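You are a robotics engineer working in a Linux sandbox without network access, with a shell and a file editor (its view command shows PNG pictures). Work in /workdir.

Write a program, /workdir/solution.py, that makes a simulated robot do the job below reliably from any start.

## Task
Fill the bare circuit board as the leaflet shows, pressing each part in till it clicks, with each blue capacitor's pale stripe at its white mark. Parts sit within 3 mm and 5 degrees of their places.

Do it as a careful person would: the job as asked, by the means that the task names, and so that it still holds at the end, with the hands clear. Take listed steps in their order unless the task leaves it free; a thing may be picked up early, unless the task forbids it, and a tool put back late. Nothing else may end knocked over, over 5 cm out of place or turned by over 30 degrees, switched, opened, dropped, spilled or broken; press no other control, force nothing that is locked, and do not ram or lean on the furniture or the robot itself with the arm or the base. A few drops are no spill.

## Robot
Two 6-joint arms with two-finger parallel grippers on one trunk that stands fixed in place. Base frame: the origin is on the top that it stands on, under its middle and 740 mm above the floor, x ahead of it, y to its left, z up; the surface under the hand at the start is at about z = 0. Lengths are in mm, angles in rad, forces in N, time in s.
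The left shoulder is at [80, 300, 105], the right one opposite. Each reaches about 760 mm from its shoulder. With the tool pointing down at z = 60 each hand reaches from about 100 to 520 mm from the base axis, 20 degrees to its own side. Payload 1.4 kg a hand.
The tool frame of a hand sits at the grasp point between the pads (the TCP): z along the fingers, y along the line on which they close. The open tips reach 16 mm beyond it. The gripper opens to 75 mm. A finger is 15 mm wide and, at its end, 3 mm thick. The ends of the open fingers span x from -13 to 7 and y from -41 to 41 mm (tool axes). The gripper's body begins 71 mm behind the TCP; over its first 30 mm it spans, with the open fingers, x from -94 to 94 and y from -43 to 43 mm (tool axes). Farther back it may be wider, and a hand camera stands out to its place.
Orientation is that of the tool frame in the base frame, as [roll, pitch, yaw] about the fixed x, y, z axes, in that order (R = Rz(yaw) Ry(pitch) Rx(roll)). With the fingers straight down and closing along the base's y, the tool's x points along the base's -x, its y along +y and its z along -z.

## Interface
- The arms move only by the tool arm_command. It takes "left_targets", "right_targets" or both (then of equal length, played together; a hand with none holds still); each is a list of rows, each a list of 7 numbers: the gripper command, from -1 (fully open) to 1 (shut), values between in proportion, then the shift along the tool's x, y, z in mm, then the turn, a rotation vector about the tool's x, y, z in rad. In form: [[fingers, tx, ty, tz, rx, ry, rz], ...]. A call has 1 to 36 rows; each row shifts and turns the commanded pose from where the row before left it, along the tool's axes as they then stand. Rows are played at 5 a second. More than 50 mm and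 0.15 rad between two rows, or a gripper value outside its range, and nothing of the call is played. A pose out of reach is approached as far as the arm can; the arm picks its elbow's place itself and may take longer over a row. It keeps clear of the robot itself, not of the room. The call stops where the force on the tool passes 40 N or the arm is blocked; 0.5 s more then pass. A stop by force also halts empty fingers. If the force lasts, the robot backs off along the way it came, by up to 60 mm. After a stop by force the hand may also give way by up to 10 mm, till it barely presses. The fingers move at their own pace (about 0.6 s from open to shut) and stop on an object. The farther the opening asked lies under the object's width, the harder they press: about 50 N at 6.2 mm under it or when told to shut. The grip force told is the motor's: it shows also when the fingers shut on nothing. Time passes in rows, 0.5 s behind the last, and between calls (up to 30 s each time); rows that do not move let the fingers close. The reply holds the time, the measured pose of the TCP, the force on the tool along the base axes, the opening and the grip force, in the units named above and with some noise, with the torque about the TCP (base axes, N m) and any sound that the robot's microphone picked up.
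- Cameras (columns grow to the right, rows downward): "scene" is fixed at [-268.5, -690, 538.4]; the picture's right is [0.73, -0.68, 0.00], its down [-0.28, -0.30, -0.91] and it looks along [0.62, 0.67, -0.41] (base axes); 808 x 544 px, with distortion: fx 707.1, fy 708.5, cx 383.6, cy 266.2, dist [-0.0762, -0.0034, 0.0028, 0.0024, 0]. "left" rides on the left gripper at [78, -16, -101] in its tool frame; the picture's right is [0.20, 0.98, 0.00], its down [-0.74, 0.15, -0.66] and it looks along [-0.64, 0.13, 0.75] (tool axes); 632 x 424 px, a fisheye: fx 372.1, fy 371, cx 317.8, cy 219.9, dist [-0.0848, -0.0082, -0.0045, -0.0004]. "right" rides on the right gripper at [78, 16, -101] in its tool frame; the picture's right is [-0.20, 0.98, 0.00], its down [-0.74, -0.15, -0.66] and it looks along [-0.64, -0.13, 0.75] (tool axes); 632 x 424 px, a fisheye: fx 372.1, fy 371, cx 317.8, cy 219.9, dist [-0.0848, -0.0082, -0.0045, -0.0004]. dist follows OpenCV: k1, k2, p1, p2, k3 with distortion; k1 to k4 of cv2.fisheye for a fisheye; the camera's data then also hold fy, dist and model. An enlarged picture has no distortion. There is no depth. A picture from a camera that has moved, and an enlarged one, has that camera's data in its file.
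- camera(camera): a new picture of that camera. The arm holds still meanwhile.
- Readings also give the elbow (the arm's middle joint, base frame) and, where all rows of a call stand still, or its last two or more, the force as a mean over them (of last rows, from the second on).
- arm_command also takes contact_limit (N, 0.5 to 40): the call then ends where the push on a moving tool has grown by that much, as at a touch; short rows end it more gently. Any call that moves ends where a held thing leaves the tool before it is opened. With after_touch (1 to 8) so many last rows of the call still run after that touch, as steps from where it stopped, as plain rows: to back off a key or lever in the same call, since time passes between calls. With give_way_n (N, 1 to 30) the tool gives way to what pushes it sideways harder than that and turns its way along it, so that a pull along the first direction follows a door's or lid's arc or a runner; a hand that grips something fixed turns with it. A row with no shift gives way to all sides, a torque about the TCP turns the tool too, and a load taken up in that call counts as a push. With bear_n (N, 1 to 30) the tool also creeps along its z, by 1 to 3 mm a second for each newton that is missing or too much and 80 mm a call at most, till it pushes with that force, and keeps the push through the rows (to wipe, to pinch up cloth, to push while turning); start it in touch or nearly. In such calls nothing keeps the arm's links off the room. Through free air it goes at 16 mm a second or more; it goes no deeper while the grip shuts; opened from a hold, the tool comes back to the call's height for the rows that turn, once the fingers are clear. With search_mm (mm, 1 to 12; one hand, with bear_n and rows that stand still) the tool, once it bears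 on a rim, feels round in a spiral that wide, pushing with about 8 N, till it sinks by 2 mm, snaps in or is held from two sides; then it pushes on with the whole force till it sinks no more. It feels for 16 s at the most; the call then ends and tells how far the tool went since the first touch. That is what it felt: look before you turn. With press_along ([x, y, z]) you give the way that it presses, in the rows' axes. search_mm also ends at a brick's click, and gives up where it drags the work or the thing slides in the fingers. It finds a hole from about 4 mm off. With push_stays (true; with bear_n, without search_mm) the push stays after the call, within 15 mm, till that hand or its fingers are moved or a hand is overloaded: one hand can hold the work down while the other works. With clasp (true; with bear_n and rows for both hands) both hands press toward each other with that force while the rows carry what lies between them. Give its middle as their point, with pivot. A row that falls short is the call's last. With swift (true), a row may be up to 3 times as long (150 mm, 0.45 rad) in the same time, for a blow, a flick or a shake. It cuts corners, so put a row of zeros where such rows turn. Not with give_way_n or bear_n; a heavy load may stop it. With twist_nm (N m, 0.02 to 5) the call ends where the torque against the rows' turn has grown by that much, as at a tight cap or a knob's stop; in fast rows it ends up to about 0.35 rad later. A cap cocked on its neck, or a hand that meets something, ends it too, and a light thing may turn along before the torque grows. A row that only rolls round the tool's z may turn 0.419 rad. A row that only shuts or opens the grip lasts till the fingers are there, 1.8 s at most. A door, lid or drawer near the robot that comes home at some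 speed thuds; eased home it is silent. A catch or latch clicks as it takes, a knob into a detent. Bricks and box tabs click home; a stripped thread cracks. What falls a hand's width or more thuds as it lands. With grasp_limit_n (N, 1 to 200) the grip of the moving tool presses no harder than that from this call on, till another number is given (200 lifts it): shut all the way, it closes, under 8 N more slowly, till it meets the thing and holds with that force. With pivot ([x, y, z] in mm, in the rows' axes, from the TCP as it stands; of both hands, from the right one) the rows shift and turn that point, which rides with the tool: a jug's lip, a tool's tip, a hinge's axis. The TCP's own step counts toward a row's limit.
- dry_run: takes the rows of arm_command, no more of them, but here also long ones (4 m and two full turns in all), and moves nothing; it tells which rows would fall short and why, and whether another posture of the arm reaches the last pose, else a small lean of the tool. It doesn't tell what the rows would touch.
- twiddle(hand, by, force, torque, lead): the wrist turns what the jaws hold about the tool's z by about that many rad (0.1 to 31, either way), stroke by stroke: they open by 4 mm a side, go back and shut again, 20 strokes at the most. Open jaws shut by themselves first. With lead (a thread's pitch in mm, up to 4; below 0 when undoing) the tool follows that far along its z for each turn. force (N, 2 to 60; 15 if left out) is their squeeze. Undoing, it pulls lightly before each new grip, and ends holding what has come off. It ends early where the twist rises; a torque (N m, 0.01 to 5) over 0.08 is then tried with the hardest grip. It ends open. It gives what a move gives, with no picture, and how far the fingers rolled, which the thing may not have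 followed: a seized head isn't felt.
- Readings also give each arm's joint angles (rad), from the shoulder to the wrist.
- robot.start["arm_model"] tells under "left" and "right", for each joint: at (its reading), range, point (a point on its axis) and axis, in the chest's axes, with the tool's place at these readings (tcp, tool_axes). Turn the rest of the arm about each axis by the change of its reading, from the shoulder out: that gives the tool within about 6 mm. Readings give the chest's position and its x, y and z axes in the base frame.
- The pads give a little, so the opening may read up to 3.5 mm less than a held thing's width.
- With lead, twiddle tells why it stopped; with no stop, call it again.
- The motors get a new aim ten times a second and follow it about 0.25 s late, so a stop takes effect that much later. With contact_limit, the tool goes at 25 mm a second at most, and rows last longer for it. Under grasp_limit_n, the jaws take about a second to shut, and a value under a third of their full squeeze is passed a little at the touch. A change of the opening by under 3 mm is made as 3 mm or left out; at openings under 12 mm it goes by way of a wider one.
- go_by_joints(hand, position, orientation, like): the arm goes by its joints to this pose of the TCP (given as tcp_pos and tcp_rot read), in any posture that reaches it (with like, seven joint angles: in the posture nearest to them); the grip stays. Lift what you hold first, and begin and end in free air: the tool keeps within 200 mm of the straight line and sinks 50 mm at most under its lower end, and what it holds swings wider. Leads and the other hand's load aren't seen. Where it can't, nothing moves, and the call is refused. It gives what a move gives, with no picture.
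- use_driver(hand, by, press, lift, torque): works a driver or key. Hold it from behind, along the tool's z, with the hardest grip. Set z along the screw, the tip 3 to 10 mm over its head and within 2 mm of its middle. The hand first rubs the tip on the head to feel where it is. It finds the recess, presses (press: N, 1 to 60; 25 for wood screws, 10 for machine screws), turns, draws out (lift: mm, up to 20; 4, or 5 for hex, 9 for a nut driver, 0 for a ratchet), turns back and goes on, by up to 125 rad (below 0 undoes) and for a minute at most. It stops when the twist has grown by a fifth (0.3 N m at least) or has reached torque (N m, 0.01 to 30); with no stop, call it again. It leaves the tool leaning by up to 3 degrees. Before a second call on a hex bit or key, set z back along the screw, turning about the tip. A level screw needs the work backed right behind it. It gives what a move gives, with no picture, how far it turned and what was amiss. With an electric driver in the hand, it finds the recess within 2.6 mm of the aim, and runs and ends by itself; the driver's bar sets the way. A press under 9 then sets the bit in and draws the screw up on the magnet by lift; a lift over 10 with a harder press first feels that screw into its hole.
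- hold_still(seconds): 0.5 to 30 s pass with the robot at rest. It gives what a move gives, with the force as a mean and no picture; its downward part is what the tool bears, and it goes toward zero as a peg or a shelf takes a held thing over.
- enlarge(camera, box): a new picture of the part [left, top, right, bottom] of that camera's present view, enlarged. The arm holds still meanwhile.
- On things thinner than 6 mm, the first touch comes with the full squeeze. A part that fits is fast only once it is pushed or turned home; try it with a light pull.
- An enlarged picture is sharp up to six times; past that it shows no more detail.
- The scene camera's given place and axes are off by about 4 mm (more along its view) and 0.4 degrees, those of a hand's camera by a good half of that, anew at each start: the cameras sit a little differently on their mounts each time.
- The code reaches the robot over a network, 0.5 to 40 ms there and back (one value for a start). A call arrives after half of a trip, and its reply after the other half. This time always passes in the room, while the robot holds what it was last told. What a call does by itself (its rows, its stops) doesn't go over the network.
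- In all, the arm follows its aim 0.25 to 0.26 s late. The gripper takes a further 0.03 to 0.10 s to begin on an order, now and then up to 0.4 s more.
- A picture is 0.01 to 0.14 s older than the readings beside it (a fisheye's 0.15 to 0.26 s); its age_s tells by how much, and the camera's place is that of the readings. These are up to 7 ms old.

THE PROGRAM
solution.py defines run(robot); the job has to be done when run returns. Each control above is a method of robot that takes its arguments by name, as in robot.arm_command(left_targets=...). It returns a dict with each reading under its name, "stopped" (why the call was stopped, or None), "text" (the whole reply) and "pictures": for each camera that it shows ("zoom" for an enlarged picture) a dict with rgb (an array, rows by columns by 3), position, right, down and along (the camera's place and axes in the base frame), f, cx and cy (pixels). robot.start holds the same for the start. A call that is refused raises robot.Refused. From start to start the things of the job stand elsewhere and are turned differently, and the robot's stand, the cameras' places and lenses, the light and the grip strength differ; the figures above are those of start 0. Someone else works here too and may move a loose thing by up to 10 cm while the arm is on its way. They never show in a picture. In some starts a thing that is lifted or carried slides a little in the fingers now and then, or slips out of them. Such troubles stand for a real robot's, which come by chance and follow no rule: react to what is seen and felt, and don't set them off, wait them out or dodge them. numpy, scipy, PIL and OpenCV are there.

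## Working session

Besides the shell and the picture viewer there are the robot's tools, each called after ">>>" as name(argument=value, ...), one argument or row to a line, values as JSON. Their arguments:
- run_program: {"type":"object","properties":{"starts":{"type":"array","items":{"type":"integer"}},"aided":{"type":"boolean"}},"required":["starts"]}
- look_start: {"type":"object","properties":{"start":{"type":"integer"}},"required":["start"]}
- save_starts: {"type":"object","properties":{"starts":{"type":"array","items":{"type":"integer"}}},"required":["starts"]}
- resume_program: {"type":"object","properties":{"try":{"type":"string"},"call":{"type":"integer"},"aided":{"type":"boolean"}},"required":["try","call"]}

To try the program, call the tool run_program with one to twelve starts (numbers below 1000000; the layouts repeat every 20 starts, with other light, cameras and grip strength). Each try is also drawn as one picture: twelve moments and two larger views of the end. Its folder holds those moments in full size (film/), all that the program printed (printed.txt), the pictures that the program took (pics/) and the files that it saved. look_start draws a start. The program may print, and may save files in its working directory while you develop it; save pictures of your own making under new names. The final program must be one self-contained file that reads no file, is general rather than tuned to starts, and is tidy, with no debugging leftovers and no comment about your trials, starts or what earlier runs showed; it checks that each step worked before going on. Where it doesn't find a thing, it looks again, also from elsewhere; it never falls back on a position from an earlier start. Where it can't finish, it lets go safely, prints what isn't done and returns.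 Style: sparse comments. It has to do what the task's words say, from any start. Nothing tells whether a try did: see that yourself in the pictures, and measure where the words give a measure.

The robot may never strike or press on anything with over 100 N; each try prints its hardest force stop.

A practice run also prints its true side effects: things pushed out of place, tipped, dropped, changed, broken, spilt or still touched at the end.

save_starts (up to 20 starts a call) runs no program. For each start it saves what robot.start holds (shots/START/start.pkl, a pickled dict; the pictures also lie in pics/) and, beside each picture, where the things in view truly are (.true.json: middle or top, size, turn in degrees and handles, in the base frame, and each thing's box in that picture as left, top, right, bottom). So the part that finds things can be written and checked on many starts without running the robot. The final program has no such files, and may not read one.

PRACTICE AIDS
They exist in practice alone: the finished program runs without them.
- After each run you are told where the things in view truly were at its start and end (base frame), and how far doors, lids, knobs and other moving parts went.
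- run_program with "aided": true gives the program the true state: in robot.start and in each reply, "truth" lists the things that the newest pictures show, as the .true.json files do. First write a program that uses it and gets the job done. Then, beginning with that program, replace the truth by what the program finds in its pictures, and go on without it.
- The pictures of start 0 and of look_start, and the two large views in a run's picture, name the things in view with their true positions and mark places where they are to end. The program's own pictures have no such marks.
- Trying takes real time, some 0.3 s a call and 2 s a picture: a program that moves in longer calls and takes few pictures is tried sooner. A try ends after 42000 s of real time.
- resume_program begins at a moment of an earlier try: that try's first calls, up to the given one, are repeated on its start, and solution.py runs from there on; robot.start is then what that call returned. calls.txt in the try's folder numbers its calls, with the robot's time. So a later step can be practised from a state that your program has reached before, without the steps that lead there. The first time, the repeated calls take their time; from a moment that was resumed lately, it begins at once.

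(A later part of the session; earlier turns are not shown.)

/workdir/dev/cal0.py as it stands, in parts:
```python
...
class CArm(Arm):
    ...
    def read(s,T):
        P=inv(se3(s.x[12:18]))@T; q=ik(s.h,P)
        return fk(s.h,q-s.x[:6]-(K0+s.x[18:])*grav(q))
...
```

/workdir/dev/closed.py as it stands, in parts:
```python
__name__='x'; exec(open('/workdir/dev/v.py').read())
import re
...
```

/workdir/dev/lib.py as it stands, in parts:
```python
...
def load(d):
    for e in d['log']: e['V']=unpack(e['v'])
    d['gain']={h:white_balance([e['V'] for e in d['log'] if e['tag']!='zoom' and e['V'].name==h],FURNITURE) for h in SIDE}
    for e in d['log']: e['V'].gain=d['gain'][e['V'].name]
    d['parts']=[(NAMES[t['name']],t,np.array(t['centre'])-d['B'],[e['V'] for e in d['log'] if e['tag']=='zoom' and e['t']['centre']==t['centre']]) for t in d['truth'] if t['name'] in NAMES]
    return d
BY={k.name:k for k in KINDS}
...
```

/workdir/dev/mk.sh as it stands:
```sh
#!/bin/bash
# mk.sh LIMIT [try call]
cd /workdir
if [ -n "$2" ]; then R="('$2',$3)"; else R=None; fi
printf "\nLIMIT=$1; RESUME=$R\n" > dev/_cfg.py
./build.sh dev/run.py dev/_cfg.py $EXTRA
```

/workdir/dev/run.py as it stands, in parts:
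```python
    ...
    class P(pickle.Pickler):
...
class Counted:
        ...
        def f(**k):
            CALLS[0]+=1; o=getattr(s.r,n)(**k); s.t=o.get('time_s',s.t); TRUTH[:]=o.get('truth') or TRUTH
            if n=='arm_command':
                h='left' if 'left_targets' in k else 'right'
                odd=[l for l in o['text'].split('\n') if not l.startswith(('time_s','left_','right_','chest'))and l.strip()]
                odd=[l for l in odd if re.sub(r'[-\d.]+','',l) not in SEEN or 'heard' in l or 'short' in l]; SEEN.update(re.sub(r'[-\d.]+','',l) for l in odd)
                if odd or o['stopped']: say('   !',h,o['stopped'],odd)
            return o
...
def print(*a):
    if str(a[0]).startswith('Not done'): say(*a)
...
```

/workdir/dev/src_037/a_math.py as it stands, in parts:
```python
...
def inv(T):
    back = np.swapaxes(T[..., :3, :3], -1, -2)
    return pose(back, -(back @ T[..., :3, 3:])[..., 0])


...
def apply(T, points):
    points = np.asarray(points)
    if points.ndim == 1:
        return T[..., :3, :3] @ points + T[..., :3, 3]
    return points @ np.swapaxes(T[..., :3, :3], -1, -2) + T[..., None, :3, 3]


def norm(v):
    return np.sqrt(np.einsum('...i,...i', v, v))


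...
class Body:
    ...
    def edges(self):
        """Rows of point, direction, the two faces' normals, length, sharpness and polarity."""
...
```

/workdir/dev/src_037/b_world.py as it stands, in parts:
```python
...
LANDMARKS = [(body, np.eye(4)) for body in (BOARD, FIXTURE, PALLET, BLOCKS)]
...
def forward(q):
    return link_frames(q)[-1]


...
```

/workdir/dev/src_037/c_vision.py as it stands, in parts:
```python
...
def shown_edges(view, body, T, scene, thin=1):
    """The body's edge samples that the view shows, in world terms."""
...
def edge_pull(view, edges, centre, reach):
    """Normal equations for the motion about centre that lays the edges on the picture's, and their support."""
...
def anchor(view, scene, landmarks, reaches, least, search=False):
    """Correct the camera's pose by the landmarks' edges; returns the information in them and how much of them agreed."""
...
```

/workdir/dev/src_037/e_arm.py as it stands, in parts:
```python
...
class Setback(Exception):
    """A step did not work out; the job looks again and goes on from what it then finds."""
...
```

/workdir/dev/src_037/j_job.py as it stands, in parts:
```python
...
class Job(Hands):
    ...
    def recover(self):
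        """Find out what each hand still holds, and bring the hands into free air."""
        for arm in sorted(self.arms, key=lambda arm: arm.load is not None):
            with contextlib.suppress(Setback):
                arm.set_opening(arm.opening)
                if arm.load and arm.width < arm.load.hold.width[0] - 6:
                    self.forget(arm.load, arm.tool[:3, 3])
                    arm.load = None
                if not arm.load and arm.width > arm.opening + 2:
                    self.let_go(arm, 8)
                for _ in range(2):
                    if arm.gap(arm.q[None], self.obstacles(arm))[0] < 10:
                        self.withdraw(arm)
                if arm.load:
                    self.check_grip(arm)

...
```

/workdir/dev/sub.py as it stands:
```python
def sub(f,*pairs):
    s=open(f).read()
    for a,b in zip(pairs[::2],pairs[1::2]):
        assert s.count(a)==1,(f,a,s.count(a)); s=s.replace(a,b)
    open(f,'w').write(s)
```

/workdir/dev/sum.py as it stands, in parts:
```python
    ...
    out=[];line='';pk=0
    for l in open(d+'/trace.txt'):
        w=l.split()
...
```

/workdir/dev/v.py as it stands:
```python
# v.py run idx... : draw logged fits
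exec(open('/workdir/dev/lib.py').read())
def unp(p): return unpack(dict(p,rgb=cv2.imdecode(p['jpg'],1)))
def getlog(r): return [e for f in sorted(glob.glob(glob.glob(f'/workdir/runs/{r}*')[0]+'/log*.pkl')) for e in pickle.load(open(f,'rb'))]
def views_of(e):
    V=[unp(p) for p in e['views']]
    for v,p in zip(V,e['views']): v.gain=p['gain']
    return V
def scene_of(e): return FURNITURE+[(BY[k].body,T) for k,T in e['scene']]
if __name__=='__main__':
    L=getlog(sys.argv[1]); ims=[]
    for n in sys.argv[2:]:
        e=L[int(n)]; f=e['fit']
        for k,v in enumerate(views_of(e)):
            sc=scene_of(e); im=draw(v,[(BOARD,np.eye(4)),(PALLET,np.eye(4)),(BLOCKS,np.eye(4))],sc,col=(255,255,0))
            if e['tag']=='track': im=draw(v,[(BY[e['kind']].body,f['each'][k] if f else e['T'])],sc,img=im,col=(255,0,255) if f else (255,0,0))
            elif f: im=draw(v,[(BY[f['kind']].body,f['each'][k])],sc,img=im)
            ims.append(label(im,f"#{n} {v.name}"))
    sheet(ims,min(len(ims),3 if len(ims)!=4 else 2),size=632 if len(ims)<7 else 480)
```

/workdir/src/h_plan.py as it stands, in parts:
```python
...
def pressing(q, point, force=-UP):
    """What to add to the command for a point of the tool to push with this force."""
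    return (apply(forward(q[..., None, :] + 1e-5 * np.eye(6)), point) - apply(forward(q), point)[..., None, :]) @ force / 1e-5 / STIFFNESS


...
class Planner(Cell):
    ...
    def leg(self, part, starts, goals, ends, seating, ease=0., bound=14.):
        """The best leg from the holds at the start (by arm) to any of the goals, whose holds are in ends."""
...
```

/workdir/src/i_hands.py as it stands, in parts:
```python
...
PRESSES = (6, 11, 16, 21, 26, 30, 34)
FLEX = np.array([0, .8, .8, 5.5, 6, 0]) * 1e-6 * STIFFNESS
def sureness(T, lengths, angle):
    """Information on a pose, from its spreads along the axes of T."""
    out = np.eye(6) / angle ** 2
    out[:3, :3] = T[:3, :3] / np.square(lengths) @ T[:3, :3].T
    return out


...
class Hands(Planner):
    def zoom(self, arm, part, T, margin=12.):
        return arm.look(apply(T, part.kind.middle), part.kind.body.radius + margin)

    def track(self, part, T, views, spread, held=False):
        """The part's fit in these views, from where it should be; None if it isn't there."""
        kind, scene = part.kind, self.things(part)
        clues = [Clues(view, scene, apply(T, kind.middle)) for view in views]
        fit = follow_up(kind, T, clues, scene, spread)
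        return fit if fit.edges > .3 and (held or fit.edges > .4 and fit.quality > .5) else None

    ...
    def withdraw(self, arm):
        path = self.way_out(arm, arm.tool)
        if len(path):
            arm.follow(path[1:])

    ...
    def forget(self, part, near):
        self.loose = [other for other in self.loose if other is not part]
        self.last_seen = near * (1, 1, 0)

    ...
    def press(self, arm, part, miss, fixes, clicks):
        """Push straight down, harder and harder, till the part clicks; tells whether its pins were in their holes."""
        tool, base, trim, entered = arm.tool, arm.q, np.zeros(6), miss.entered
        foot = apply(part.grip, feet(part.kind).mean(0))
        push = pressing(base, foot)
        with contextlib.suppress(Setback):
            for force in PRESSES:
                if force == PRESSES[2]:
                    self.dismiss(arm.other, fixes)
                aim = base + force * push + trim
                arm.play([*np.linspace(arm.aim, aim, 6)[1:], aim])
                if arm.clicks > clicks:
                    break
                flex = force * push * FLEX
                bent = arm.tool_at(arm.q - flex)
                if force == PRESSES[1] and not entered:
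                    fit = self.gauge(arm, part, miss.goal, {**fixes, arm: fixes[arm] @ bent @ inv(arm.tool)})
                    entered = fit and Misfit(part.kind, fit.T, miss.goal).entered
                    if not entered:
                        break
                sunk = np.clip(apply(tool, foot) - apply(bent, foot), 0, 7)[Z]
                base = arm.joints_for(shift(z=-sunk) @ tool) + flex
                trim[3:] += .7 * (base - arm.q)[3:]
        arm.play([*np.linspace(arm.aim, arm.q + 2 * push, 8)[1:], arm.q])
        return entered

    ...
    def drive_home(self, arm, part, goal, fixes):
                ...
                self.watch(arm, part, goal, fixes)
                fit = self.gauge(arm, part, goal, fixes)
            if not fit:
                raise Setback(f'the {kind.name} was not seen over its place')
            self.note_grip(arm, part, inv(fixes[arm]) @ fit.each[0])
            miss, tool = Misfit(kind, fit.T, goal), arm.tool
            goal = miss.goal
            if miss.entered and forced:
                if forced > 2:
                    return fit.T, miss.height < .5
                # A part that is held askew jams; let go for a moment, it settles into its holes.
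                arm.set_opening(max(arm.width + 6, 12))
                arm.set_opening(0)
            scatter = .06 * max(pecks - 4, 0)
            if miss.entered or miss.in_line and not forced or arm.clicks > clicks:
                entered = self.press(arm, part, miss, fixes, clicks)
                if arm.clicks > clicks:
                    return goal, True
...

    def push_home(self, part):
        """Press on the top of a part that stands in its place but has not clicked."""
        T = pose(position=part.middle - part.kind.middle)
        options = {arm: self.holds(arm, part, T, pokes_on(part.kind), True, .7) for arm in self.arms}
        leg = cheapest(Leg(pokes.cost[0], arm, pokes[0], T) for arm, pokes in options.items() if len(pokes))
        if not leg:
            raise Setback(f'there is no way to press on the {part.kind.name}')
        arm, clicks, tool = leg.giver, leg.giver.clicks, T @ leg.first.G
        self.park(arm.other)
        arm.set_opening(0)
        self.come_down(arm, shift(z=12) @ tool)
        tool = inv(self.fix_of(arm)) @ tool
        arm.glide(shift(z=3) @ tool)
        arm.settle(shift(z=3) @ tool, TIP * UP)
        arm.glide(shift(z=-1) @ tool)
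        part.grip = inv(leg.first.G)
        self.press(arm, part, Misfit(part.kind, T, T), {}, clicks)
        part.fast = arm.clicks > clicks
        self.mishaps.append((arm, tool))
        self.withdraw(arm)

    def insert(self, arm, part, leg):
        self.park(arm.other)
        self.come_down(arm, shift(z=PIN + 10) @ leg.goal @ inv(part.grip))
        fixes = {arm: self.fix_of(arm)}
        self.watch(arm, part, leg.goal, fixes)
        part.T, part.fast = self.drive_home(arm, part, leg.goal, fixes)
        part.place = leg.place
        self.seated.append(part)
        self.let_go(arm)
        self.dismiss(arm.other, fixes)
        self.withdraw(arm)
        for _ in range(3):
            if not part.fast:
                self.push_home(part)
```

View /workdir/a.png

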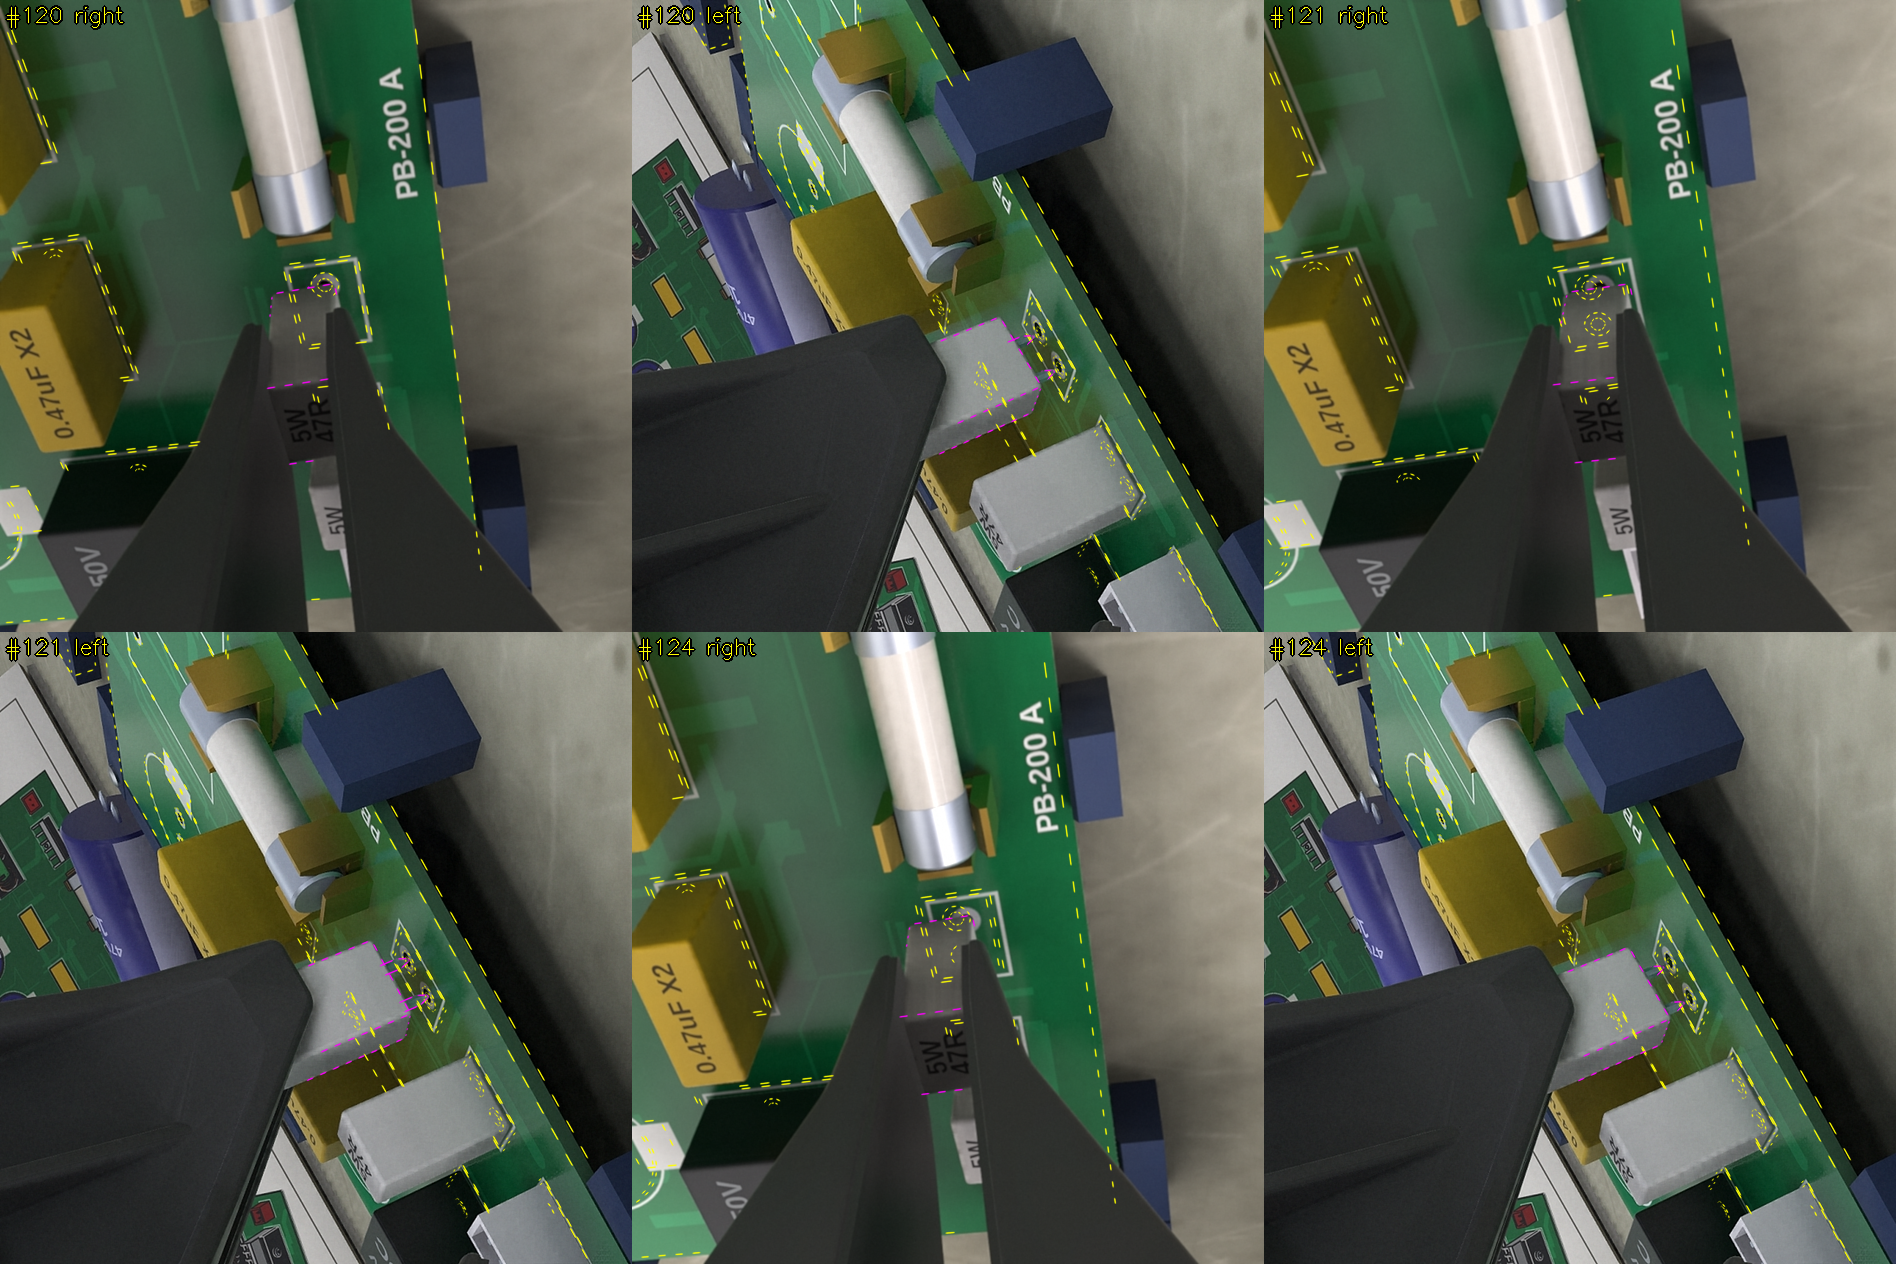

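```bash
cd /workdir && sed -n 1,100p src/g_cell.py; cat src/c_vision.py | sed -n 60,215p
```

```text
# ---------------------------------------------------------------- finding the parts

SEARCH_AREA = grid(np.arange(-290., 251, 20), np.arange(-420., 421, 20), [12.])
GOOD_FIT = .5


class Part:
    def __init__(self, kind, T):
        self.kind, self.T = kind, T
        self.grip = self.hold = self.place = self.fast = None

    @property
    def middle(self):
        return apply(self.T, self.kind.middle)


class Cell:
    """What is known of the work place, and the looking that it comes from."""

    def __init__(self, robot):
        self.robot = robot
        self.arms = [Arm(robot, name) for name in SIDE]
        self.arms[0].other, self.arms[1].other = self.arms[::-1]
        self.loose, self.seated, self.mishaps, self.unseen = [], [], [], []
        self.surveyed = False

    def things(self, without=None):
        return FURNITURE + [(part.kind.body, part.T) for part in self.loose + self.seated if part is not without]

    def fixed(self, arm):
        return [(ROOM, arm.stand @ inv(arm.foot))]

    def obstacles(self, arm, without=None):
        unseen = [] if self.surveyed else [(Body([box(1400, 1400, (0, 75), 'other')]), np.eye(4))]
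        return self.things(without) + self.fixed(arm) + unseen + arm.other.bodies() + arm.other.carried()

    def park(self, arm):
        if not arm.parked:
            arm.travel(arm.home, self.obstacles(arm))

    def visit(self, arm, choices, margin=25.):
        """Go to the first of these joint positions that has room and a free way; returns its index."""
        scene = self.obstacles(arm)
        for at in range(0, min(len(choices), 400), 20):
            for index in at + np.flatnonzero(arm.gap(choices[at:at + 20], scene, margin) >= margin)[:2]:
                if path := arm.route(choices[index], scene):
                    arm.travel(choices[index], scene, path)
                    return index
        return None

    def anchor(self, view, unsure=False, furniture=LANDMARKS, least=.3):
        """Anchor a view on the furniture and the seated parts, if need be from farther off."""
        scene = self.things() + [item for arm in self.arms for item in arm.carried()]
        landmarks, reaches = furniture + [(part.kind.bulk, part.T) for part in self.seated], (4, 3, 3, 2, 1.2, .8, .6)
        agreed = None if unsure else anchor(view, scene, landmarks, reaches, least)
        return agreed or anchor(view, scene, landmarks, (5, 5) + reaches, .3 if unsure else .36, search=True)

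    def sight(self, arm, point=None, radius=None, unsure=False):
        """Take a picture, anchor it on the furniture, and add it to the arm's calibration."""
        view = arm.look(point, radius)
        agreed = self.anchor(view, unsure)
        if agreed and agreed[1] > 150:
            arm.learn(view, agreed[0])
        return view

    def calibrate(self, arm):
        """Look at the board from different postures till the arm's errors are known."""
        centre, views = BOARD_TOP * UP, []
        for attempt in range(24):
            found = len(arm.sightings)
            if found:
                qs, cameras = arm.outlooks(centre, (190, 310), (42, 85))
                slopes = arm.camera_slopes(qs[:250])[1] * np.repeat([1, 250], 3)[:, None]
                order = np.argsort(-np.einsum('nij,jk,nik->n', slopes, arm.doubt, slopes) * (1 if found > 1 else -1))
            else:
                qs, cameras = arm.outlooks(centre + RANDOM.normal(0, 15 * attempt, 3) * (1, 1, 0), (290, 340), (55, 85))
                order = np.argsort(arm.tool_at(qs)[:, X, 3] - arm.tool_at(qs)[:, Z, 3])
            if self.visit(arm, qs[order], 28 if found > 2 else 40) is None:
                continue
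            views.append(arm.look())
            information = locate_board(views[-1], 40 if found > 1 else 200)
            if information is not None:
                arm.learn(views[-1], information)
            if len(arm.sightings) == 8:
                break
        else:
            raise Setback(f'the {arm.name} hand did not find the board')
        guesses, arm.sightings = [arm.tool_at(view.q) @ arm.lens() for view in views], []
        for view, guess in zip(views, guesses):
            view.T = guess
            information = locate_board(view, 10)
            if information is not None:
                arm.learn(view, information)
        if not arm.other.sightings:
            arm.other.base = arm.stand @ inv(arm.foot) @ arm.other.foot
        return views

    def covered(self, arm, cameras, points):
        """Pixels to the millimetre at a point."""
        ray = unit(point - self.eye)
        across = unit(np.cross(ray, self.T[:3, 0]))
        return norm(self.project(point + np.array([across, np.cross(ray, across)])) - self.project(point)).mean()

    def blurred(self, sigma):
        level = max(int(round(2 * np.log2(sigma))), -1)
        if level not in self.cache:
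            self.cache[level] = blur(np.float32(self.rgb), 2 ** (level / 2))
        return self.cache[level]


def shown_edges(view, body, T, scene, thin=1):
    """The body's edge samples that the view shows, in world terms."""
    edges = body.edges[::thin]
    towards = unit(apply(inv(T), view.eye) - edges[:, :3])
    a, b = np.einsum('ij,ij->i', towards, edges[:, 6:9]), np.einsum('ij,ij->i', towards, edges[:, 9:12])
    lengths = edges[:, 12] * norm(np.cross(towards, edges[:, 3:6]))
    lengths = lengths * np.where(a * b < 0, 1, edges[:, 13] * np.clip(4 * np.minimum(a, b) - .2, 0, 1))
    keep = lengths > .2 * edges[:, 12]
    points = apply(T, edges[:, :3])
    keep[keep] = view.holds(view.project(points[keep]), 5)
    points, along = points[keep], edges[keep, 3:6] @ T[:3, :3].T
    across = unit(np.cross(along, points - view.eye))
    seen = in_sight([(body, T)] + scene, view.eye, points)
    for side in (-1, 1):
        seen[seen] = in_sight(view.robot, view.eye, points[seen] + side * across[seen], 1.5)
    return points[seen], along[seen], across[seen], lengths[keep][seen], edges[keep, 14][seen]


def match_edges(view, points, along, across, lengths, bright, reach):
    """How far across each edge sample the picture's own edge lies, and how clear it is (0 to 1)."""
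    centre = view.project(points)
    side, run = view.project(points + across) - centre, view.project(points + along) - centre
    step = np.maximum(reach / 8, .5 / norm(side))
    taps = np.arange(-11, 12)
    spread = unit(run) * (lengths * norm(side))[:, None]
    pixels = (centre[:, None, None] + (side * step[:, None])[:, None, None] * taps[:, None]
              + spread[:, None, None] * np.array([-.33, 0, .33])[:, None, None])
    profile = sample(view.blurred(.8 * np.median(step * norm(side))), pixels).mean(1)
    change = profile[:, 4:] + profile[:, 3:-1] - profile[:, 1:-3] - profile[:, :-4]
    strength = np.where(bright[:, None] == 0, norm(change), np.maximum(change.sum(-1) * np.sign(bright)[:, None], 0) / 1.7)
    inner = strength[:, 1:-1]
    contrast = inner / (profile[:, 3:-3].mean(-1) + 40)
    clear = contrast ** 2 / (contrast ** 2 + .1 ** 2) * ((inner > strength[:, :-2]) & (inner >= strength[:, 2:]))
    offsets = taps[3:-3] * step[:, None]
    best = (clear * contrast ** .25 * np.exp(-(offsets / np.maximum(reach, 4 * step)[:, None]) ** 2)).argmax(1)
    rows = np.arange(len(best))
    before, at, after = (strength[rows, best + k] for k in range(3))
    finer = np.clip((before - after) / np.minimum(2 * (before - 2 * at + after), -1e-6), -.5, .5)
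    smear = np.sign(bright) * np.hypot(bright, np.hypot(1 / norm(side), 1.2 * step)) - bright
    return offsets[rows, best] + finer * step + smear, clear[rows, best], 1 / norm(side)


def edge_pull(view, edges, centre, reach):
    """Normal equations for the motion about centre that lays the edges on the picture's, and their support."""
    points, _, across, lengths, _ = edges
    if len(points) < 3:
        return np.zeros((6, 6)), np.zeros(6), 0.
    offsets, clear, pixel = match_edges(view, *edges, reach)
    spread = np.hypot(.1, .45 * pixel)
    fit = clear / (1 + (offsets / np.maximum(reach / 2.5, 1.5 * spread)) ** 2) ** 2
    rows = np.concatenate([across, np.cross(points - centre, across)], 1)
    weighted = rows.T * (fit * lengths / 6 / spread ** 2)
    return weighted @ rows, weighted @ offsets, fit @ lengths / lengths.sum()


def moved_edges(edges, motion):
    points, along, across, *rest = edges
    return apply(motion, points), along @ motion[:3, :3].T, across @ motion[:3, :3].T, *rest


def best_shift(view, edges):
    """The shift of the camera, of up to a centimetre and a half, that brings the most edges onto some contrast."""
    points, _, across, lengths, _ = (column[::len(column) // 500 + 1] for column in edges)
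    tone = np.log(view.blurred(.7 * view.scale(points.mean(0))) + 40)
    shifts = grid(*[np.arange(-15, 15.1, 1.5)] * 2, np.arange(-9, 10, 4.5)) @ view.T[:3, :3].T
    contrast = norm(np.subtract(*[sample(tone, view.project(points + side * across - shifts[:, None])) for side in (1, -1)]))
    return shifts[np.argmax(contrast ** 2 / (contrast ** 2 + .15 ** 2) @ lengths)]


def anchor(view, scene, landmarks, reaches, least, search=False):
    """Correct the camera's pose by the landmarks' edges; returns the information in them and how much of them agreed."""
    parts = [shown_edges(view, body, T, scene) for body, T in landmarks]
    edges = [np.concatenate(column) for column in zip(*parts)]
    start, total = view.T, np.zeros(6)
    sureness = np.diag(np.repeat([3, .012], 3) ** -2.) if search else view.sureness
    if search:
        if edges[3].sum() < 600:
            return None
        view.T = pose(position=best_shift(view, edges)) @ view.T
    for reach in reaches:
        H, pull, support = edge_pull(view, edges, view.eye, reach)
        step = np.linalg.solve(H + sureness, -pull - sureness @ total)
        view.T, total = about(view.eye, step) @ view.T, total + step
    if support < least:
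        view.T = start
        return None
    view.sureness = sureness + H
    return H, support * edges[3].sum(), support


def find_board(view, margin, turns):
    """Search the picture for the board's print; returns the match's strength and the camera pose it implies."""
    def detail(image):
        return blur(image, 1.2) - blur(image, 5)

    print_ = np.zeros((130 * 8, 190 * 8), np.uint8)
    for loop, bright in silkscreen():
        cv2.fillPoly(print_, [np.int32((loop[:, 1::-1] + (95, 65)) * 8)], int(bright > 0))
    print_ = detail(cv2.resize(np.float32(print_), (190, 130), interpolation=cv2.INTER_AREA))
    xs, ys = np.arange(-65 - margin, 65 + margin) + .5, np.arange(-95 - margin, 95 + margin) + .5
    plane = sample(np.float32(view.rgb), view.project(grid(xs, ys, [BOARD_TOP]).reshape(len(xs), len(ys), 3)))
    green = blur(np.float32(blur(plane[..., 1] - 1.15 * plane[..., 0], 3) > 0), 2)
    plane = np.clip(detail(plane[..., 0]), -12, 20) * green + RANDOM.normal(0, .7, green.shape).astype(np.float32)
    found = []
    for angle, scale in grid(turns, (.88, .94, 1, 1.06, 1.12)):
        turned = cv2.warpAffine(print_, cv2.getRotationMatrix2D((94.5, 64.5), angle, scale), (190, 130))
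        _, strength, _, place = cv2.minMaxLoc(cv2.matchTemplate(plane, turned, cv2.TM_CCORR_NORMED))
        found.append((strength, angle, scale, place))
    strength, angle, scale, (column, row) = max(found)
    motion = shift(row - margin, column - margin) @ turn(Z, np.radians(angle))
    camera = inv(motion) @ view.T
    camera[:3, 3] = (camera[:3, 3] - BOARD_TOP * UP) / scale + BOARD_TOP * UP
    return strength, camera


def locate_board(view, margin):
    """Set the view's pose from a rough one by the board; returns the information in it, or None."""
    guess = view.T
    for margin, turns in [(margin, range(-30, 31, 3))] * (margin > 50) + [(40, range(-8, 9, 2))] * (margin > 10):
        view.T = find_board(view, margin, turns)[1]
    for reaches in ((8, 6, 6, 5, 4, 3), (4, 3, 3, 2, 2, 1.2, .8, .6)):
        view.sureness = np.diag(np.repeat([15, .05], 3) ** -2.)
        agreed = anchor(view, FURNITURE, LANDMARKS, reaches, 0)
    if agreed[2] > .38 and agreed[1] > 1000:
        return agreed[0]
    view.T, view.sureness = guess, np.diag(np.repeat([15, .05], 3) ** -2.)
    return None


def pixel_grid(view, step):
    return grid(*[np.arange(step / 2 - .5, size - step / 2, step) for size in view.size])


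def white_balance(views, scene):
    """The gains that give the pallet its usual colour in these pictures."""
    colours = []
    for view in views:
        pixels = pixel_grid(view, 8)
        pixels = pixels[view.holds(pixels)]
        bare = cast(scene + view.robot, view.eye, view.rays(pixels))[1] == PAINTS.index('pallet')
        colours += list(sample(view.rgb, pixels[None])[0][bare] + 1.)
    colours = np.array(colours)
    tint = np.median((colours / colours[:, 1:2])[colours.max(1) <= max(250, np.percentile(colours.max(1), 20))], 0)
    return np.array([154, 150, 130]) / tint / np.median(colours[:, 1])
```

```bash
cd /workdir && cat > dev/anch.py <<'E'
__name__='x'; exec(open('/workdir/dev/v.py').read())
np.set_printoptions(precision=2,suppress=True,linewidth=200)
def setup(e,k):
    sc=scene_of(e); f=e['fit']; T=f['each'][k] if f else e['T']
    seated=[(BY[n].bulk,P) for n,P in e['scene'] if (np.abs(P[:2,3])<(65,95)).all()]
    return sc+[(BY[e['kind']].body,T)], LANDMARKS[:1]+seated, T
def support(v,scene,lm):
    parts=[shown_edges(v,b,T,scene) for b,T in lm]; edges=[np.concatenate(c) for c in zip(*parts)]
    return edge_pull(v,edges,v.eye,.6)[2], edges[3].sum()
if len(sys.argv)>2:
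  L=getlog(sys.argv[1])
  for n in range(int(sys.argv[2]),int(sys.argv[3])):
    e=L[n]
    if e['tag']!='track': continue
    v=views_of(e)[0]; scene,lm,T=setup(e,0); T0=v.T; s0=support(v,scene,lm)
    out=f'#{n} logged s={s0[0]:.2f} len={s0[1]:.0f} sd={np.sqrt(np.diag(np.linalg.inv(v.sureness)))[:3]}'
    for search in (False,True):
        v.T=T0; v.sureness=np.diag(np.repeat([1.,.004],3)**-2.)
        a=anchor(v,scene,lm,((5,5) if search else ())+(4,3,3,2,1.2,.8,.6),0,search)
        out+=f' | {a and round(a[2],2)} {apply(v.T@inv(T0),T[:3,3])-T[:3,3]}'
    print(out)
E
python dev/anch.py 039_start153 119 134
```

```text
#119 logged s=0.21 len=707 sd=[1.52 1.52 1.51] | 0.38 [ 0.46  0.2  -0.17] | 0.32 [ 0.15 -1.11  2.89]
#120 logged s=0.28 len=750 sd=[1.52 1.52 1.51] | 0.39 [-0.02 -0.1  -0.05] | 0.27 [-0.44 -1.71  3.91]
#121 logged s=0.09 len=699 sd=[1.52 1.52 1.52] | 0.42 [ 1.61 -0.29 -0.12] | 0.3 [ 1.36 -1.72  3.19]
#122 logged s=0.12 len=736 sd=[1.52 1.52 1.51] | 0.41 [ 1.04 -0.   -0.11] | 0.29 [ 0.8  -1.32  3.39]
#123 logged s=0.19 len=693 sd=[1.52 1.52 1.51] | 0.41 [1.41 0.2  0.01] | 0.26 [ 1.52 -0.52  2.56]
#124 logged s=0.12 len=747 sd=[1.52 1.52 1.51] | 0.43 [ 1.39 -0.42 -0.16] | 0.26 [ 1.09 -1.9   4.  ]
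#125 logged s=0.08 len=730 sd=[1.52 1.52 1.51] | 0.43 [ 1.74 -1.07 -0.35] | 0.29 [ 1.7  -2.22  2.57]
#126 logged s=0.18 len=716 sd=[1.52 1.52 1.51] | 0.42 [0.88 0.24 0.02] | 0.33 [ 0.68 -1.11  3.38]
#127 logged s=0.16 len=713 sd=[1.52 1.52 1.51] | 0.41 [0.87 0.24 0.12] | 0.31 [ 0.67 -1.13  3.51]
#128 logged s=0.18 len=722 sd=[1.52 1.52 1.52] | 0.41 [ 0.65  0.16 -0.06] | 0.32 [ 0.43 -1.32  3.54]
#129 logged s=0.10 len=694 sd=[1.52 1.52 1.52] | 0.28 [ 0.75 -2.14  2.35] | 0.29 [ 1.91 -2.19  3.14]
#130 logged s=0.35 len=701 sd=[1.52 1.52 1.51] | 0.35 [0.17 0.18 0.04] | 0.3 [-0.24 -1.48  3.69]
#131 logged s=0.07 len=717 sd=[1.52 1.52 1.51] | 0.38 [ 0.7  -0.35 -0.05] | 0.29 [ 0.3  -1.94  3.46]
#132 logged s=0.24 len=696 sd=[1.52 1.52 1.51] | 0.35 [-0.17 -0.26  0.32] | 0.28 [-0.31 -1.36  2.66]
#133 logged s=0.21 len=697 sd=[1.52 1.52 1.51] | 0.34 [-0.04  0.02 -0.23] | 0.27 [-0.17 -1.1   2.2 ]
```

```bash
cd /workdir && cat > dev/anch2.py <<'E'
import sys; A=sys.argv[1:]; sys.argv=sys.argv[:1]
exec(open('/workdir/dev/anch.py').read())
for r in A:
    L=getlog(r); d=glob.glob(f'/workdir/runs/{r}*')[0]; lines=open(d+'/trace.txt').read().split('\n')
    idx=[int(a.split('#')[1].split()[0]) for a,b in zip(lines,lines[1:]) if ' fit #' in a and b.split()[1:2] in(['peck'],['probe'],['lift'])]
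    S=[[],[]]; bad=[]
    for n in idx:
        e=L[n]
        for k,v in enumerate(views_of(e)):
            scene,lm,T=setup(e,k); T0=v.T; s0=support(v,scene,lm); sd=np.sqrt(np.diag(np.linalg.inv(v.sureness)))[0]
            if sd>1:
                v.sureness=np.diag(np.repeat([1.,.004],3)**-2.); a=anchor(v,scene,lm,(4,3,3,2,1.2,.8,.6),0)
                bad.append(f'#{n}/{k} {e["kind"][:4]} len{s0[1]:.0f} {s0[0]:.2f}>{a[2]:.2f} d{norm(apply(v.T@inv(T0),T[:3,3])-T[:3,3]):.1f}')
            else: S[k].append(s0[0])
    print(r,len(idx),[np.percentile(s,[0,10,50,90]) for s in S]); print('   ',' | '.join(bad[:40]))
E
python dev/anch2.py 039_start140 037_start133 037_start135 037_start138 > /tmp/a1 & python dev/anch2.py 039_start153 037_start116 037_start117 037_start119 > /tmp/a2; wait; cat /tmp/a1 /tmp/a2
```

```text
039_start140 60 [array([0.37, 0.46, 0.65, 0.71]), array([0.42, 0.51, 0.71, 0.79])]
    #98/0 resi len690 0.30>0.41 d0.2 | #98/1 resi len1097 0.35>0.42 d0.4 | #99/0 resi len638 0.19>0.40 d0.5 | #99/1 resi len1079 0.36>0.42 d0.2 | #100/0 resi len640 0.36>0.42 d0.1 | #100/1 resi len1074 0.41>0.41 d0.5 | #102/0 resi len618 0.34>0.41 d0.1 | #120/1 chok len921 0.18>0.37 d0.6 | #122/1 chok len944 0.27>0.39 d0.8 | #151/0 capa len842 0.28>0.35 d1.0 | #151/1 capa len892 0.22>0.32 d2.0 | #152/0 capa len865 0.21>0.36 d1.3 | #152/1 capa len887 0.21>0.31 d1.9 | #153/0 capa len824 0.29>0.28 d0.5 | #153/1 capa len885 0.18>0.34 d1.7 | #154/0 capa len824 0.21>0.26 d1.1 | #154/1 capa len878 0.19>0.34 d1.8 | #155/1 capa len878 0.23>0.39 d1.5 | #156/1 capa len878 0.22>0.39 d1.5 | #157/1 capa len875 0.14>0.32 d2.0 | #166/0 capa len956 0.22>0.31 d3.1 | #166/1 capa len1278 0.36>0.43 d0.2 | #167/0 capa len935 0.29>0.32 d1.2 | #167/1 capa len1275 0.28>0.42 d0.5 | #168/0 capa len934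 0.23>0.31 d0.6
037_start133 59 [array([0.55, 0.59, 0.7 , 0.76]), array([0.51, 0.57, 0.71, 0.84])]
    
037_start135 61 [array([0.56, 0.58, 0.67, 0.75]), array([0.52, 0.57, 0.68, 0.77])]
    
037_start138 47 [array([0.52, 0.6 , 0.71, 0.75]), array([0.56, 0.6 , 0.72, 0.82])]
    
039_start153 79 [array([0.49, 0.51, 0.58, 0.76]), array([0.38, 0.39, 0.51, 0.76])]
    #119/0 resi len707 0.21>0.38 d0.5 | #120/0 resi len750 0.28>0.39 d0.1 | #121/0 resi len699 0.09>0.42 d1.6 | #122/0 resi len736 0.12>0.41 d1.0 | #123/0 resi len693 0.19>0.41 d1.4 | #124/0 resi len747 0.12>0.43 d1.5 | #125/0 resi len730 0.08>0.43 d2.1 | #126/0 resi len716 0.18>0.42 d0.9 | #127/0 resi len713 0.16>0.41 d0.9 | #128/0 resi len722 0.18>0.41 d0.7 | #129/0 resi len694 0.10>0.28 d3.3 | #130/0 resi len701 0.35>0.35 d0.2 | #131/0 resi len717 0.07>0.38 d0.8 | #132/0 resi len696 0.24>0.35 d0.4 | #133/0 resi len697 0.21>0.34 d0.2 | #205/0 capa len1132 0.43>0.45 d0.2 | #205/1 capa len1250 0.17>0.32 d1.6 | #206/0 capa len1145 0.37>0.45 d0.4 | #206/1 capa len1265 0.17>0.33 d1.7 | #207/0 capa len1146 0.28>0.45 d0.5 | #207/1 capa len1259 0.18>0.32 d1.6 | #208/0 capa len1142 0.31>0.45 d0.4
037_start116 72 [array([0.53, 0.62, 0.7 , 0.72]), array([0.52, 0.55, 0.68, 0.81])]
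    
037_start117 39 [array([0.52, 0.58, 0.7 , 0.77]), array([0.63, 0.66, 0.71, 0.8 ])]
    
037_start119 48 [array([0.58, 0.59, 0.7 , 0.73]), array([0.54, 0.56, 0.71, 0.8 ])]
    
```

```bash
cd /workdir && ls runs/039_start153 | head -30; awk '$1>=182 && $1<=420' runs/039_start153/trace.txt | grep -v "slide\|settle\|sight" | cut -c1-250
```

```text
calls.txt
ck00.pkl
ck01.pkl
ck02.pkl
film
film.png
log00.pkl
log01.pkl
log02.pkl
log03.pkl
log04.pkl
log05.pkl
log06.pkl
log07.pkl
log08.pkl
log09.pkl
log10.pkl
log11.pkl
log12.pkl
log13.pkl
moves.pkl
pics
printed.txt
solution.py
trace.txt
182  inspect #14 [ 78. 317.   6.] white header q0.98 lead85 n3
182 plan fuse 0 None 1s
182 plan fuse 0.7 rl 5.4 6s
182  pick t=453
185    fit #15 e0.74 c0.61 [ 1.3 -0.2  1.2  0.8 -1.3  0.5]
189    ! right None ["right hand out of reach, approached as far as the arm can: row 1 (row 1: the arm would meet the robot's body; short by 3.0 mm and 0.017 rad)"]
189 SETBACK the right arm could not reach
189  recover t=476
190    width left 0.0 0.0
191    width right 50.0 49.7
192  find_again t=481
194    reset right False [ 8.8 -1.5 -5.   6.5  1.5 -7.9]
203  inspect #16 [-240. -111.    8.] fuse q0.93 leadinf n3
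203 plan fuse 0 r>put 3.0 6s
203  pick t=499
205    fit #17 e0.70 c0.62 [ 0.1  0.1  0.7 -0.2 -0.5  0.3]
209    width right 0.0 9.1
211    fit #18 e0.58 c-0.34 [ 0.2  0.3 -1.2  1.4 -0.7  0.8]
211 plan fuse 0.7 r>put 0.7 6s
211  put_down t=518
215    width right 18.1 18.2
217    fit #19 e0.68 c0.54 [ 0.5  0.6  0.2 -0.3 -2.8 -0.8]
217 plan fuse 0 r 1.3 4s
217  pick t=538
219    fit #20 e0.70 c0.59 [-0.6  0.4 -0.5 -0.6  3.5  0.4]
224    width right 0.0 9.1
226    fit #21 e0.57 c0.05 [ 0.3 -0.1  1.1 -0.7 -0.1 -0.1]
226 plan fuse 0.7 r 1.1 2s
226  insert t=556
234    fit #24 e0.54 c-0.04 [-0.3 -0.2  0.5  0.8 -0.1  0.7] [-0.2 -0.3  0.4  0.8 -0.1  0.7]
234   peck [-0.4  0.5  9.7] [-0.9  0.5 10.2] [0.9 0.  1. ]  2 T(-47.0 -12.0 51.0) tilt 137
237    fit #25 e0.51 c0.06 [ 0.1 -0.  -0.1 -0.3 -0.4 -0.4] [ 0.1 -0.  -0.1 -0.3 -0.4 -0.4]
237   peck [-0.1  1.1  5.2] [0.1 1.1 5.1] [-0.2  0.  -0.4]  2 T(-46.0 -11.0 47.0) tilt 137
240    fit #26 e0.53 c-0.02 [-0.   0.  -0.   0.  -0.7  0. ] [ 0.  -0.  -0.   0.  -0.7  0. ]
240   peck [ 0.  -0.9  5.3] [ 0.1 -0.9  5.3] [ 0.1  0.  -0.1] IN 2 T(-46.0 -13.0 47.0) tilt 137
241    press [ 0.  -8.7 -4.2  3.8 -3.2  1.2] [ 0.  -0.1  1.3] [-41.5 -12.5  44.7]
242    press [ -0.  -10.9  -9.4   9.3  -3.3   2. ] [-1.1 -0.5  2. ] [-41.9 -12.5  44.5]
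244    press [ -0.  -10.2 -10.6  12.8  -1.1   2.9] [-0.8  0.6  2.2] [-41.9 -12.5  44.5]
245    press [ 0.   0.  -1.9  2.  -0.7  0. ] [-0.4 -0.7 -0.1] [-41.8 -12.5  45. ]
246    fit #27 e0.53 c-0.24 [-0.   0.1 -0.  -0.1 -0.2 -0.1]
246   peck [ 0.  -0.9  5.1] [ 0.1 -0.9  5. ] [-0.1 -0.  -0.1] IN 1 T(-46.0 -13.0 47.0) tilt 137
247    width right 15.1 15.1
248  push_home t=601
250    width left 0.0 0.0
259    press [  0.  -32.  -16.5 -17.3 -26.5   2.3] [ 0.6 -1.6  5.5] [-46.5 -12.2  40.1]
260    press [  0.  -60.3 -32.7 -29.9 -51.7   4.3] [ 1.1 -1.  10.9] [-47.2 -11.2  38.2]
261    press [  0.  -88.5 -43.1 -43.4 -76.    6.2] [-0.7  1.1 14.3] [-48.2  -9.2  34.7]
262    ! left None ['heard: snap']
262    press [   0.1 -108.9  -75.7  -40.8 -101.8    6.8] [ 0.4 -0.2 20.1] [-48.2  -9.2  31.9]
263    press [  0.  -11.    0.3  -7.1  -1.8   3. ] [-0.2  1.2  0. ] [-47.  -11.5  36.6]
264 plan red header 0 rl 6.6 5s
264  pick t=629
267    fit #29 NONE
267 SETBACK the red header is not where it was
267  recover t=644
268    width left 0.0 0.0
269    width right 24.0 24.2
269  find_again t=647
278    ! right None ["right hand out of reach, approached as far as the arm can: row 25 (row 25: the arm can't take that pose from this posture; short by 12.0 mm and 0.035 rad)"]
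278 SETBACK the right arm could not reach
279    OFF right [-33.4 -27.9 -19.5  25.    0.4  41.9]
280    reset right False [-10.4  -9.3  -3.6   5.    2.    9.9]
281  inspect #30 [-198.  -57.    6.] red header q1.05 lead64 n3
281 plan red header 0 None 0s
281 plan red header 0.7 rl>put 5.9 18s
281  pick t=673
283    fit #31 e0.73 c0.61 [ 0.6  0.5  0.3 -0.   1.  -0.5]
288    width right 0.0 17.4
290    fit #32 e0.80 c0.62 [-0.2 -0.   1.2  0.1 -0.6  0.2]
290 plan red header 0.7 rl>put 3.7 6s
290  hand_over t=703
294    fit #33 e0.87 c0.39 [-1.4  0.8 -0.   0.  -0.2  0.2] [-0.  -0.1  0.1  0.1 -0.1  0. ]
303    width left 0.0 0.0
304    width left 18.0 17.9
305 SETBACK the left hand did not get hold of the red header
305  recover t=734
306    width left 18.0 17.9
307    width right 0.0 17.4
308    fit #34 e0.79 c0.64 [-0.   0.  -0.  -0.1  0.2  0. ]
308 plan red header 0.7 rl>put 3.6 5s
308  hand_over t=737
313    fit #35 e0.81 c0.38 [-0.5  1.2  0.6  0.1 -0.1 -0.3] [ 0.1 -0.  -0.1  0.1 -0.1 -0.1]
323    width left 0.0 10.9
324    width right 26.4 26.5
326    fit #36 e0.85 c0.40 [ 0.5 -0.   0.1  0.1  0.1  0.1]
327 plan red header 0.7 l>put 0.1 17s
327  put_down t=773
332    width left 19.9 19.8
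334    fit #37 e0.80 c0.60 [ 0.2 -0.6  1.  -0.   0.9 -0.1]
334 plan red header 0 l>put 0.7 32s
334  pick t=802
336    fit #38 e0.81 c0.63 [ 0.4  1.   0.8  0.2 -0.4  0.2]
345    width left 0.0 10.9
347    fit #39 e0.81 c0.46 [ 0.3  0.2  0.3 -0.4 -0.2  0.5]
347 plan red header 0.7 l>put 0.0 18s
347  put_down t=846
352    width left 19.9 20.0
354    fit #40 e0.66 c0.65 [0.3 0.2 0.5 1.2 0.8 0.2]
354 plan red header 0 rl 8.0 4s
354  pick t=877
357    fit #41 e0.74 c0.65 [ 0.4  0.1  0.4 -0.7 -0.7 -0.2]
365    width right 0.0 10.9
367    fit #42 e0.80 c0.49 [-0.1 -0.2  0.8 -0.1 -0.3 -0.1]
367 plan red header 0.7 rl 5.8 0s
367  hand_over t=900
371    fit #43 e0.87 c0.01 [-1.3 -0.5  0.   0.1 -0.2 -0.1] [-0.2 -0.1  0.1  0.1 -0.2  0. ]
376    width left 0.0 10.9
377    width right 19.9 19.8
379    fit #44 e0.70 c-0.06 [-0.1  0.4  0.  -0.1 -0.   0.2]
380 plan red header 0.7 l 1.0 0s
380  insert t=925
389    fit #47 e0.70 c0.46 [-0.2  0.5 -0.7 -0.8 -0.1  0.3] [-0.1  0.5 -0.7 -0.8 -0.1  0.3]
389   peck [1.3 2.  5.2] [1.4 2.  5.3] [-0.6 -0.4  0.7]  2 T(-44.0 -82.0 43.0) tilt 0
398    fit #48 e0.80 c0.48 [ 0.1 -0.3  0.3  0.4  0.2 -0.1] [ 0.  -0.3  0.3  0.4  0.2 -0.1]
398   peck [-0.3  0.2  1. ] [-0.3  0.2  1. ] [ 0.2  0.9 -0.4] IN 2 T(-46.0 -85.0 38.0) tilt 1
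399    press [  0.  -19.9   2.9 -20.   13.5  -0.6] [ 0.9 -1.3  3.1] [-47.7 -85.   35.5]
400    press [ -0.  -25.6  -1.4 -31.1  19.   -1.3] [-0.4  0.   3.7] [-48.3 -84.6  34.5]
402    press [ -0.  -29.4   3.6 -38.8  18.8  -1.6] [ 0.6 -0.6  2.3] [-48.4 -84.   34.8]
403    press [ 0.  -3.3  2.8 -5.1  5.4  0.1] [-0.8  0.9  0.4] [-47.3 -84.4  36.1]
404    fit #49 e0.70 c0.49 [ 0.1  0.7  0.2 -1.4  0.   0.5]
404   peck [-0.1  1.1  1.6] [-0.1  1.1  1.8] [-1.5  0.6  0.1] IN 1 T(-47.0 -84.0 39.0) tilt 1
405    width left 16.9 16.9
406  push_home t=967
408    width right 0.0 0.0
415    press [  0.  -17.4 -16.5  16.3  10.5  -0.7] [0.4 0.7 4.4] [-45.8 -83.5  34.2]
416    press [ -0.  -35.2 -29.4  30.1  18.9  -1.3] [ 0.6  0.1 10.1] [-45.8 -83.9  33.5]
417    press [ -0.  -51.8 -42.6  44.1  28.6  -1.9] [-0.1  0.1 15.6] [-46.1 -84.   32.6]
418    ! right None ['heard: snap']
418    press [ -0.  -68.8 -55.1  54.9  38.2  -2.5] [ 0.  -0.4 19.8] [-45.6 -83.9  31.4]
419    press [ 0.  -0.8 -7.7  7.1  1.3  0. ] [ 0.  -0.9  1.6] [-45.2 -83.3  33.5]
420 plan white header 0 lr 5.2 2s
420  pick t=995
```

```bash
cd /workdir && cat > dev/wander.py <<'E'
__name__='x'; exec(open('/workdir/dev/v.py').read())
np.set_printoptions(precision=1,suppress=True,linewidth=200)
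for d in sorted(glob.glob('/workdir/runs/03[679]*')):
    M=pickle.load(open(d+'/moves.pkl','rb')); out=[]; cur=None
    for i,m in enumerate(M):
        if m[-1]!='press':
            if cur and m[1]==cur[0]: out.append(max(cur[2][:-1] or [0])); cur=None
            continue
        if cur is None:
            q0=[x for x in M[:i] if x[1]==m[1]][-1][3]; cur=[m[1],q0,[]]
        foot=np.array([0,0,25.]); push=pressing(cur[1],foot); F=PRESSES[min(len(cur[2]),6)]
        cur[2].append(norm((apply(forward(m[3]-F*push*FLEX),foot)-apply(forward(cur[1]),foot))[:2]))
    print(d[-12:],np.array(out))
E
python dev/wander.py
```

```text
036_start112 [2.1 0.8 0.5 2.1 1.5 0.8 1.5 2.  1.2 1.4 0.6 2.6 1.7 2.5]
036_start113 [1.8 3.4 2.4 2.2 2.2 2.9 1.3 2.4 1.6 4.3 2.  1.3 1.2 0.8 0.9]
036_start114 [2.  1.8 1.7 1.1 1.  0.9 2.  2.2 0.6 2.  1.  1.  2.6 0.7]
036_start115 [1.8 1.1 0.9 2.6 0.8 1.  1.2 2. ]
036_start118 [2.1 1.4 0.6 1.2 1.4 1.4 1.1]
036_start128 [0.4 1.4 0.7 0.9 0.9 1.6 1.  1.9 1.1 1.  1.4 2.4 1.2 2.7]
037_start116 [1.8 1.5 0.8 0.8 0.9 1.6 1.  0.9 1.1 1.7 0.7 1.2 1.  2.1 1.4]
037_start117 [1.8 2.2 1.2 2.3 3.7 1.5 2.7 0.9 0.6 1.  1.2 1.2 1.8 3.2]
037_start119 [2.  1.6 1.1 4.1 4.  2.8 2.6 1.9 2.8 1.2 3.7 2.7 3.4 3.  1.4 2.4 2.4 2.9]
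037_start133 [1.3 1.1 2.6 2.5 2.5 2.3 2.4 2.3 1.9 0.8 1.1 1.8 1.9 1.9 0.6 1.1 2.2 2.4 1.  1.3 1.2 1.1]
037_start135 [1.  1.3 1.  1.7 2.5 0.7 0.5 1.  2.  0.8 0.5 0.6 0.9 2.3]
037_start138 [1.9 1.8 1.3 1.  0.9 2.1 1.6 0.7 1.  1.  1.8 1.4 2.5 2. ]
039_start140 [ 1.3  0.5  0.9  0.8  1.5  1.   1.7  2.6  1.8  1.8  2.5  3.2  1.7  4.9  1.5  4.6  1.3  0.6  2.2  0.8  1.8 12.4  1.1  7.4  2.   0.6  1.4  9.2  2.6 11.7]
039_start153 [ 0.8  2.7  2.3  0.4  2.6  0.9  2.1  1.6  0.9  0.9  1.4  1.9  0.9  4.3  1.2  1.7  1.  14.1  8.3  8.   2.9  0.4  3.1  1.   0.7  8.1  0.4 10.8  1.4  8.8  1.7  3.3]
```

```bash
cd /workdir && cat > /tmp/e.py <<'E'
exec(open('dev/sub.py').read())
sub('src/i_hands.py', "def push_home(self, part):", "def push_home(self, part, goal):",
"""        part.fast = arm.clicks > clicks
        self.mishaps.append((arm, tool))
        self.withdraw(arm)
""", """        if arm.clicks > clicks:
            part.T, part.fast = goal, True
        self.mishaps.append((arm, tool))
        self.withdraw(arm)
        if not part.fast and not self.track(part, part.T, [self.zoom(arm, part, part.T)], sureness(T, (1, 1, 2), .03), True):
            self.seated.remove(part)
            self.forget(part, part.middle)
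            raise Setback(f'the {part.kind.name} has come out of its place')
""", """        for _ in range(3):
            if not part.fast:
                self.push_home(part)
""", """        for _ in range(2):
            if not part.fast:
                self.push_home(part, leg.goal)
""", "if forced > 2:\n", "if forced > 3 or forced > 2 and miss.height < .5:\n")
E
python /tmp/e.py && dev/mk.sh 0 && python -c "import solution" && rm -rf dev/src_040 && cp -r src dev/src_040; rm -f runs/038*/log*.pkl; df -h /workdir | tail -1
```

```text
/dev/vda        252G  4.7G   77G   6% /
```

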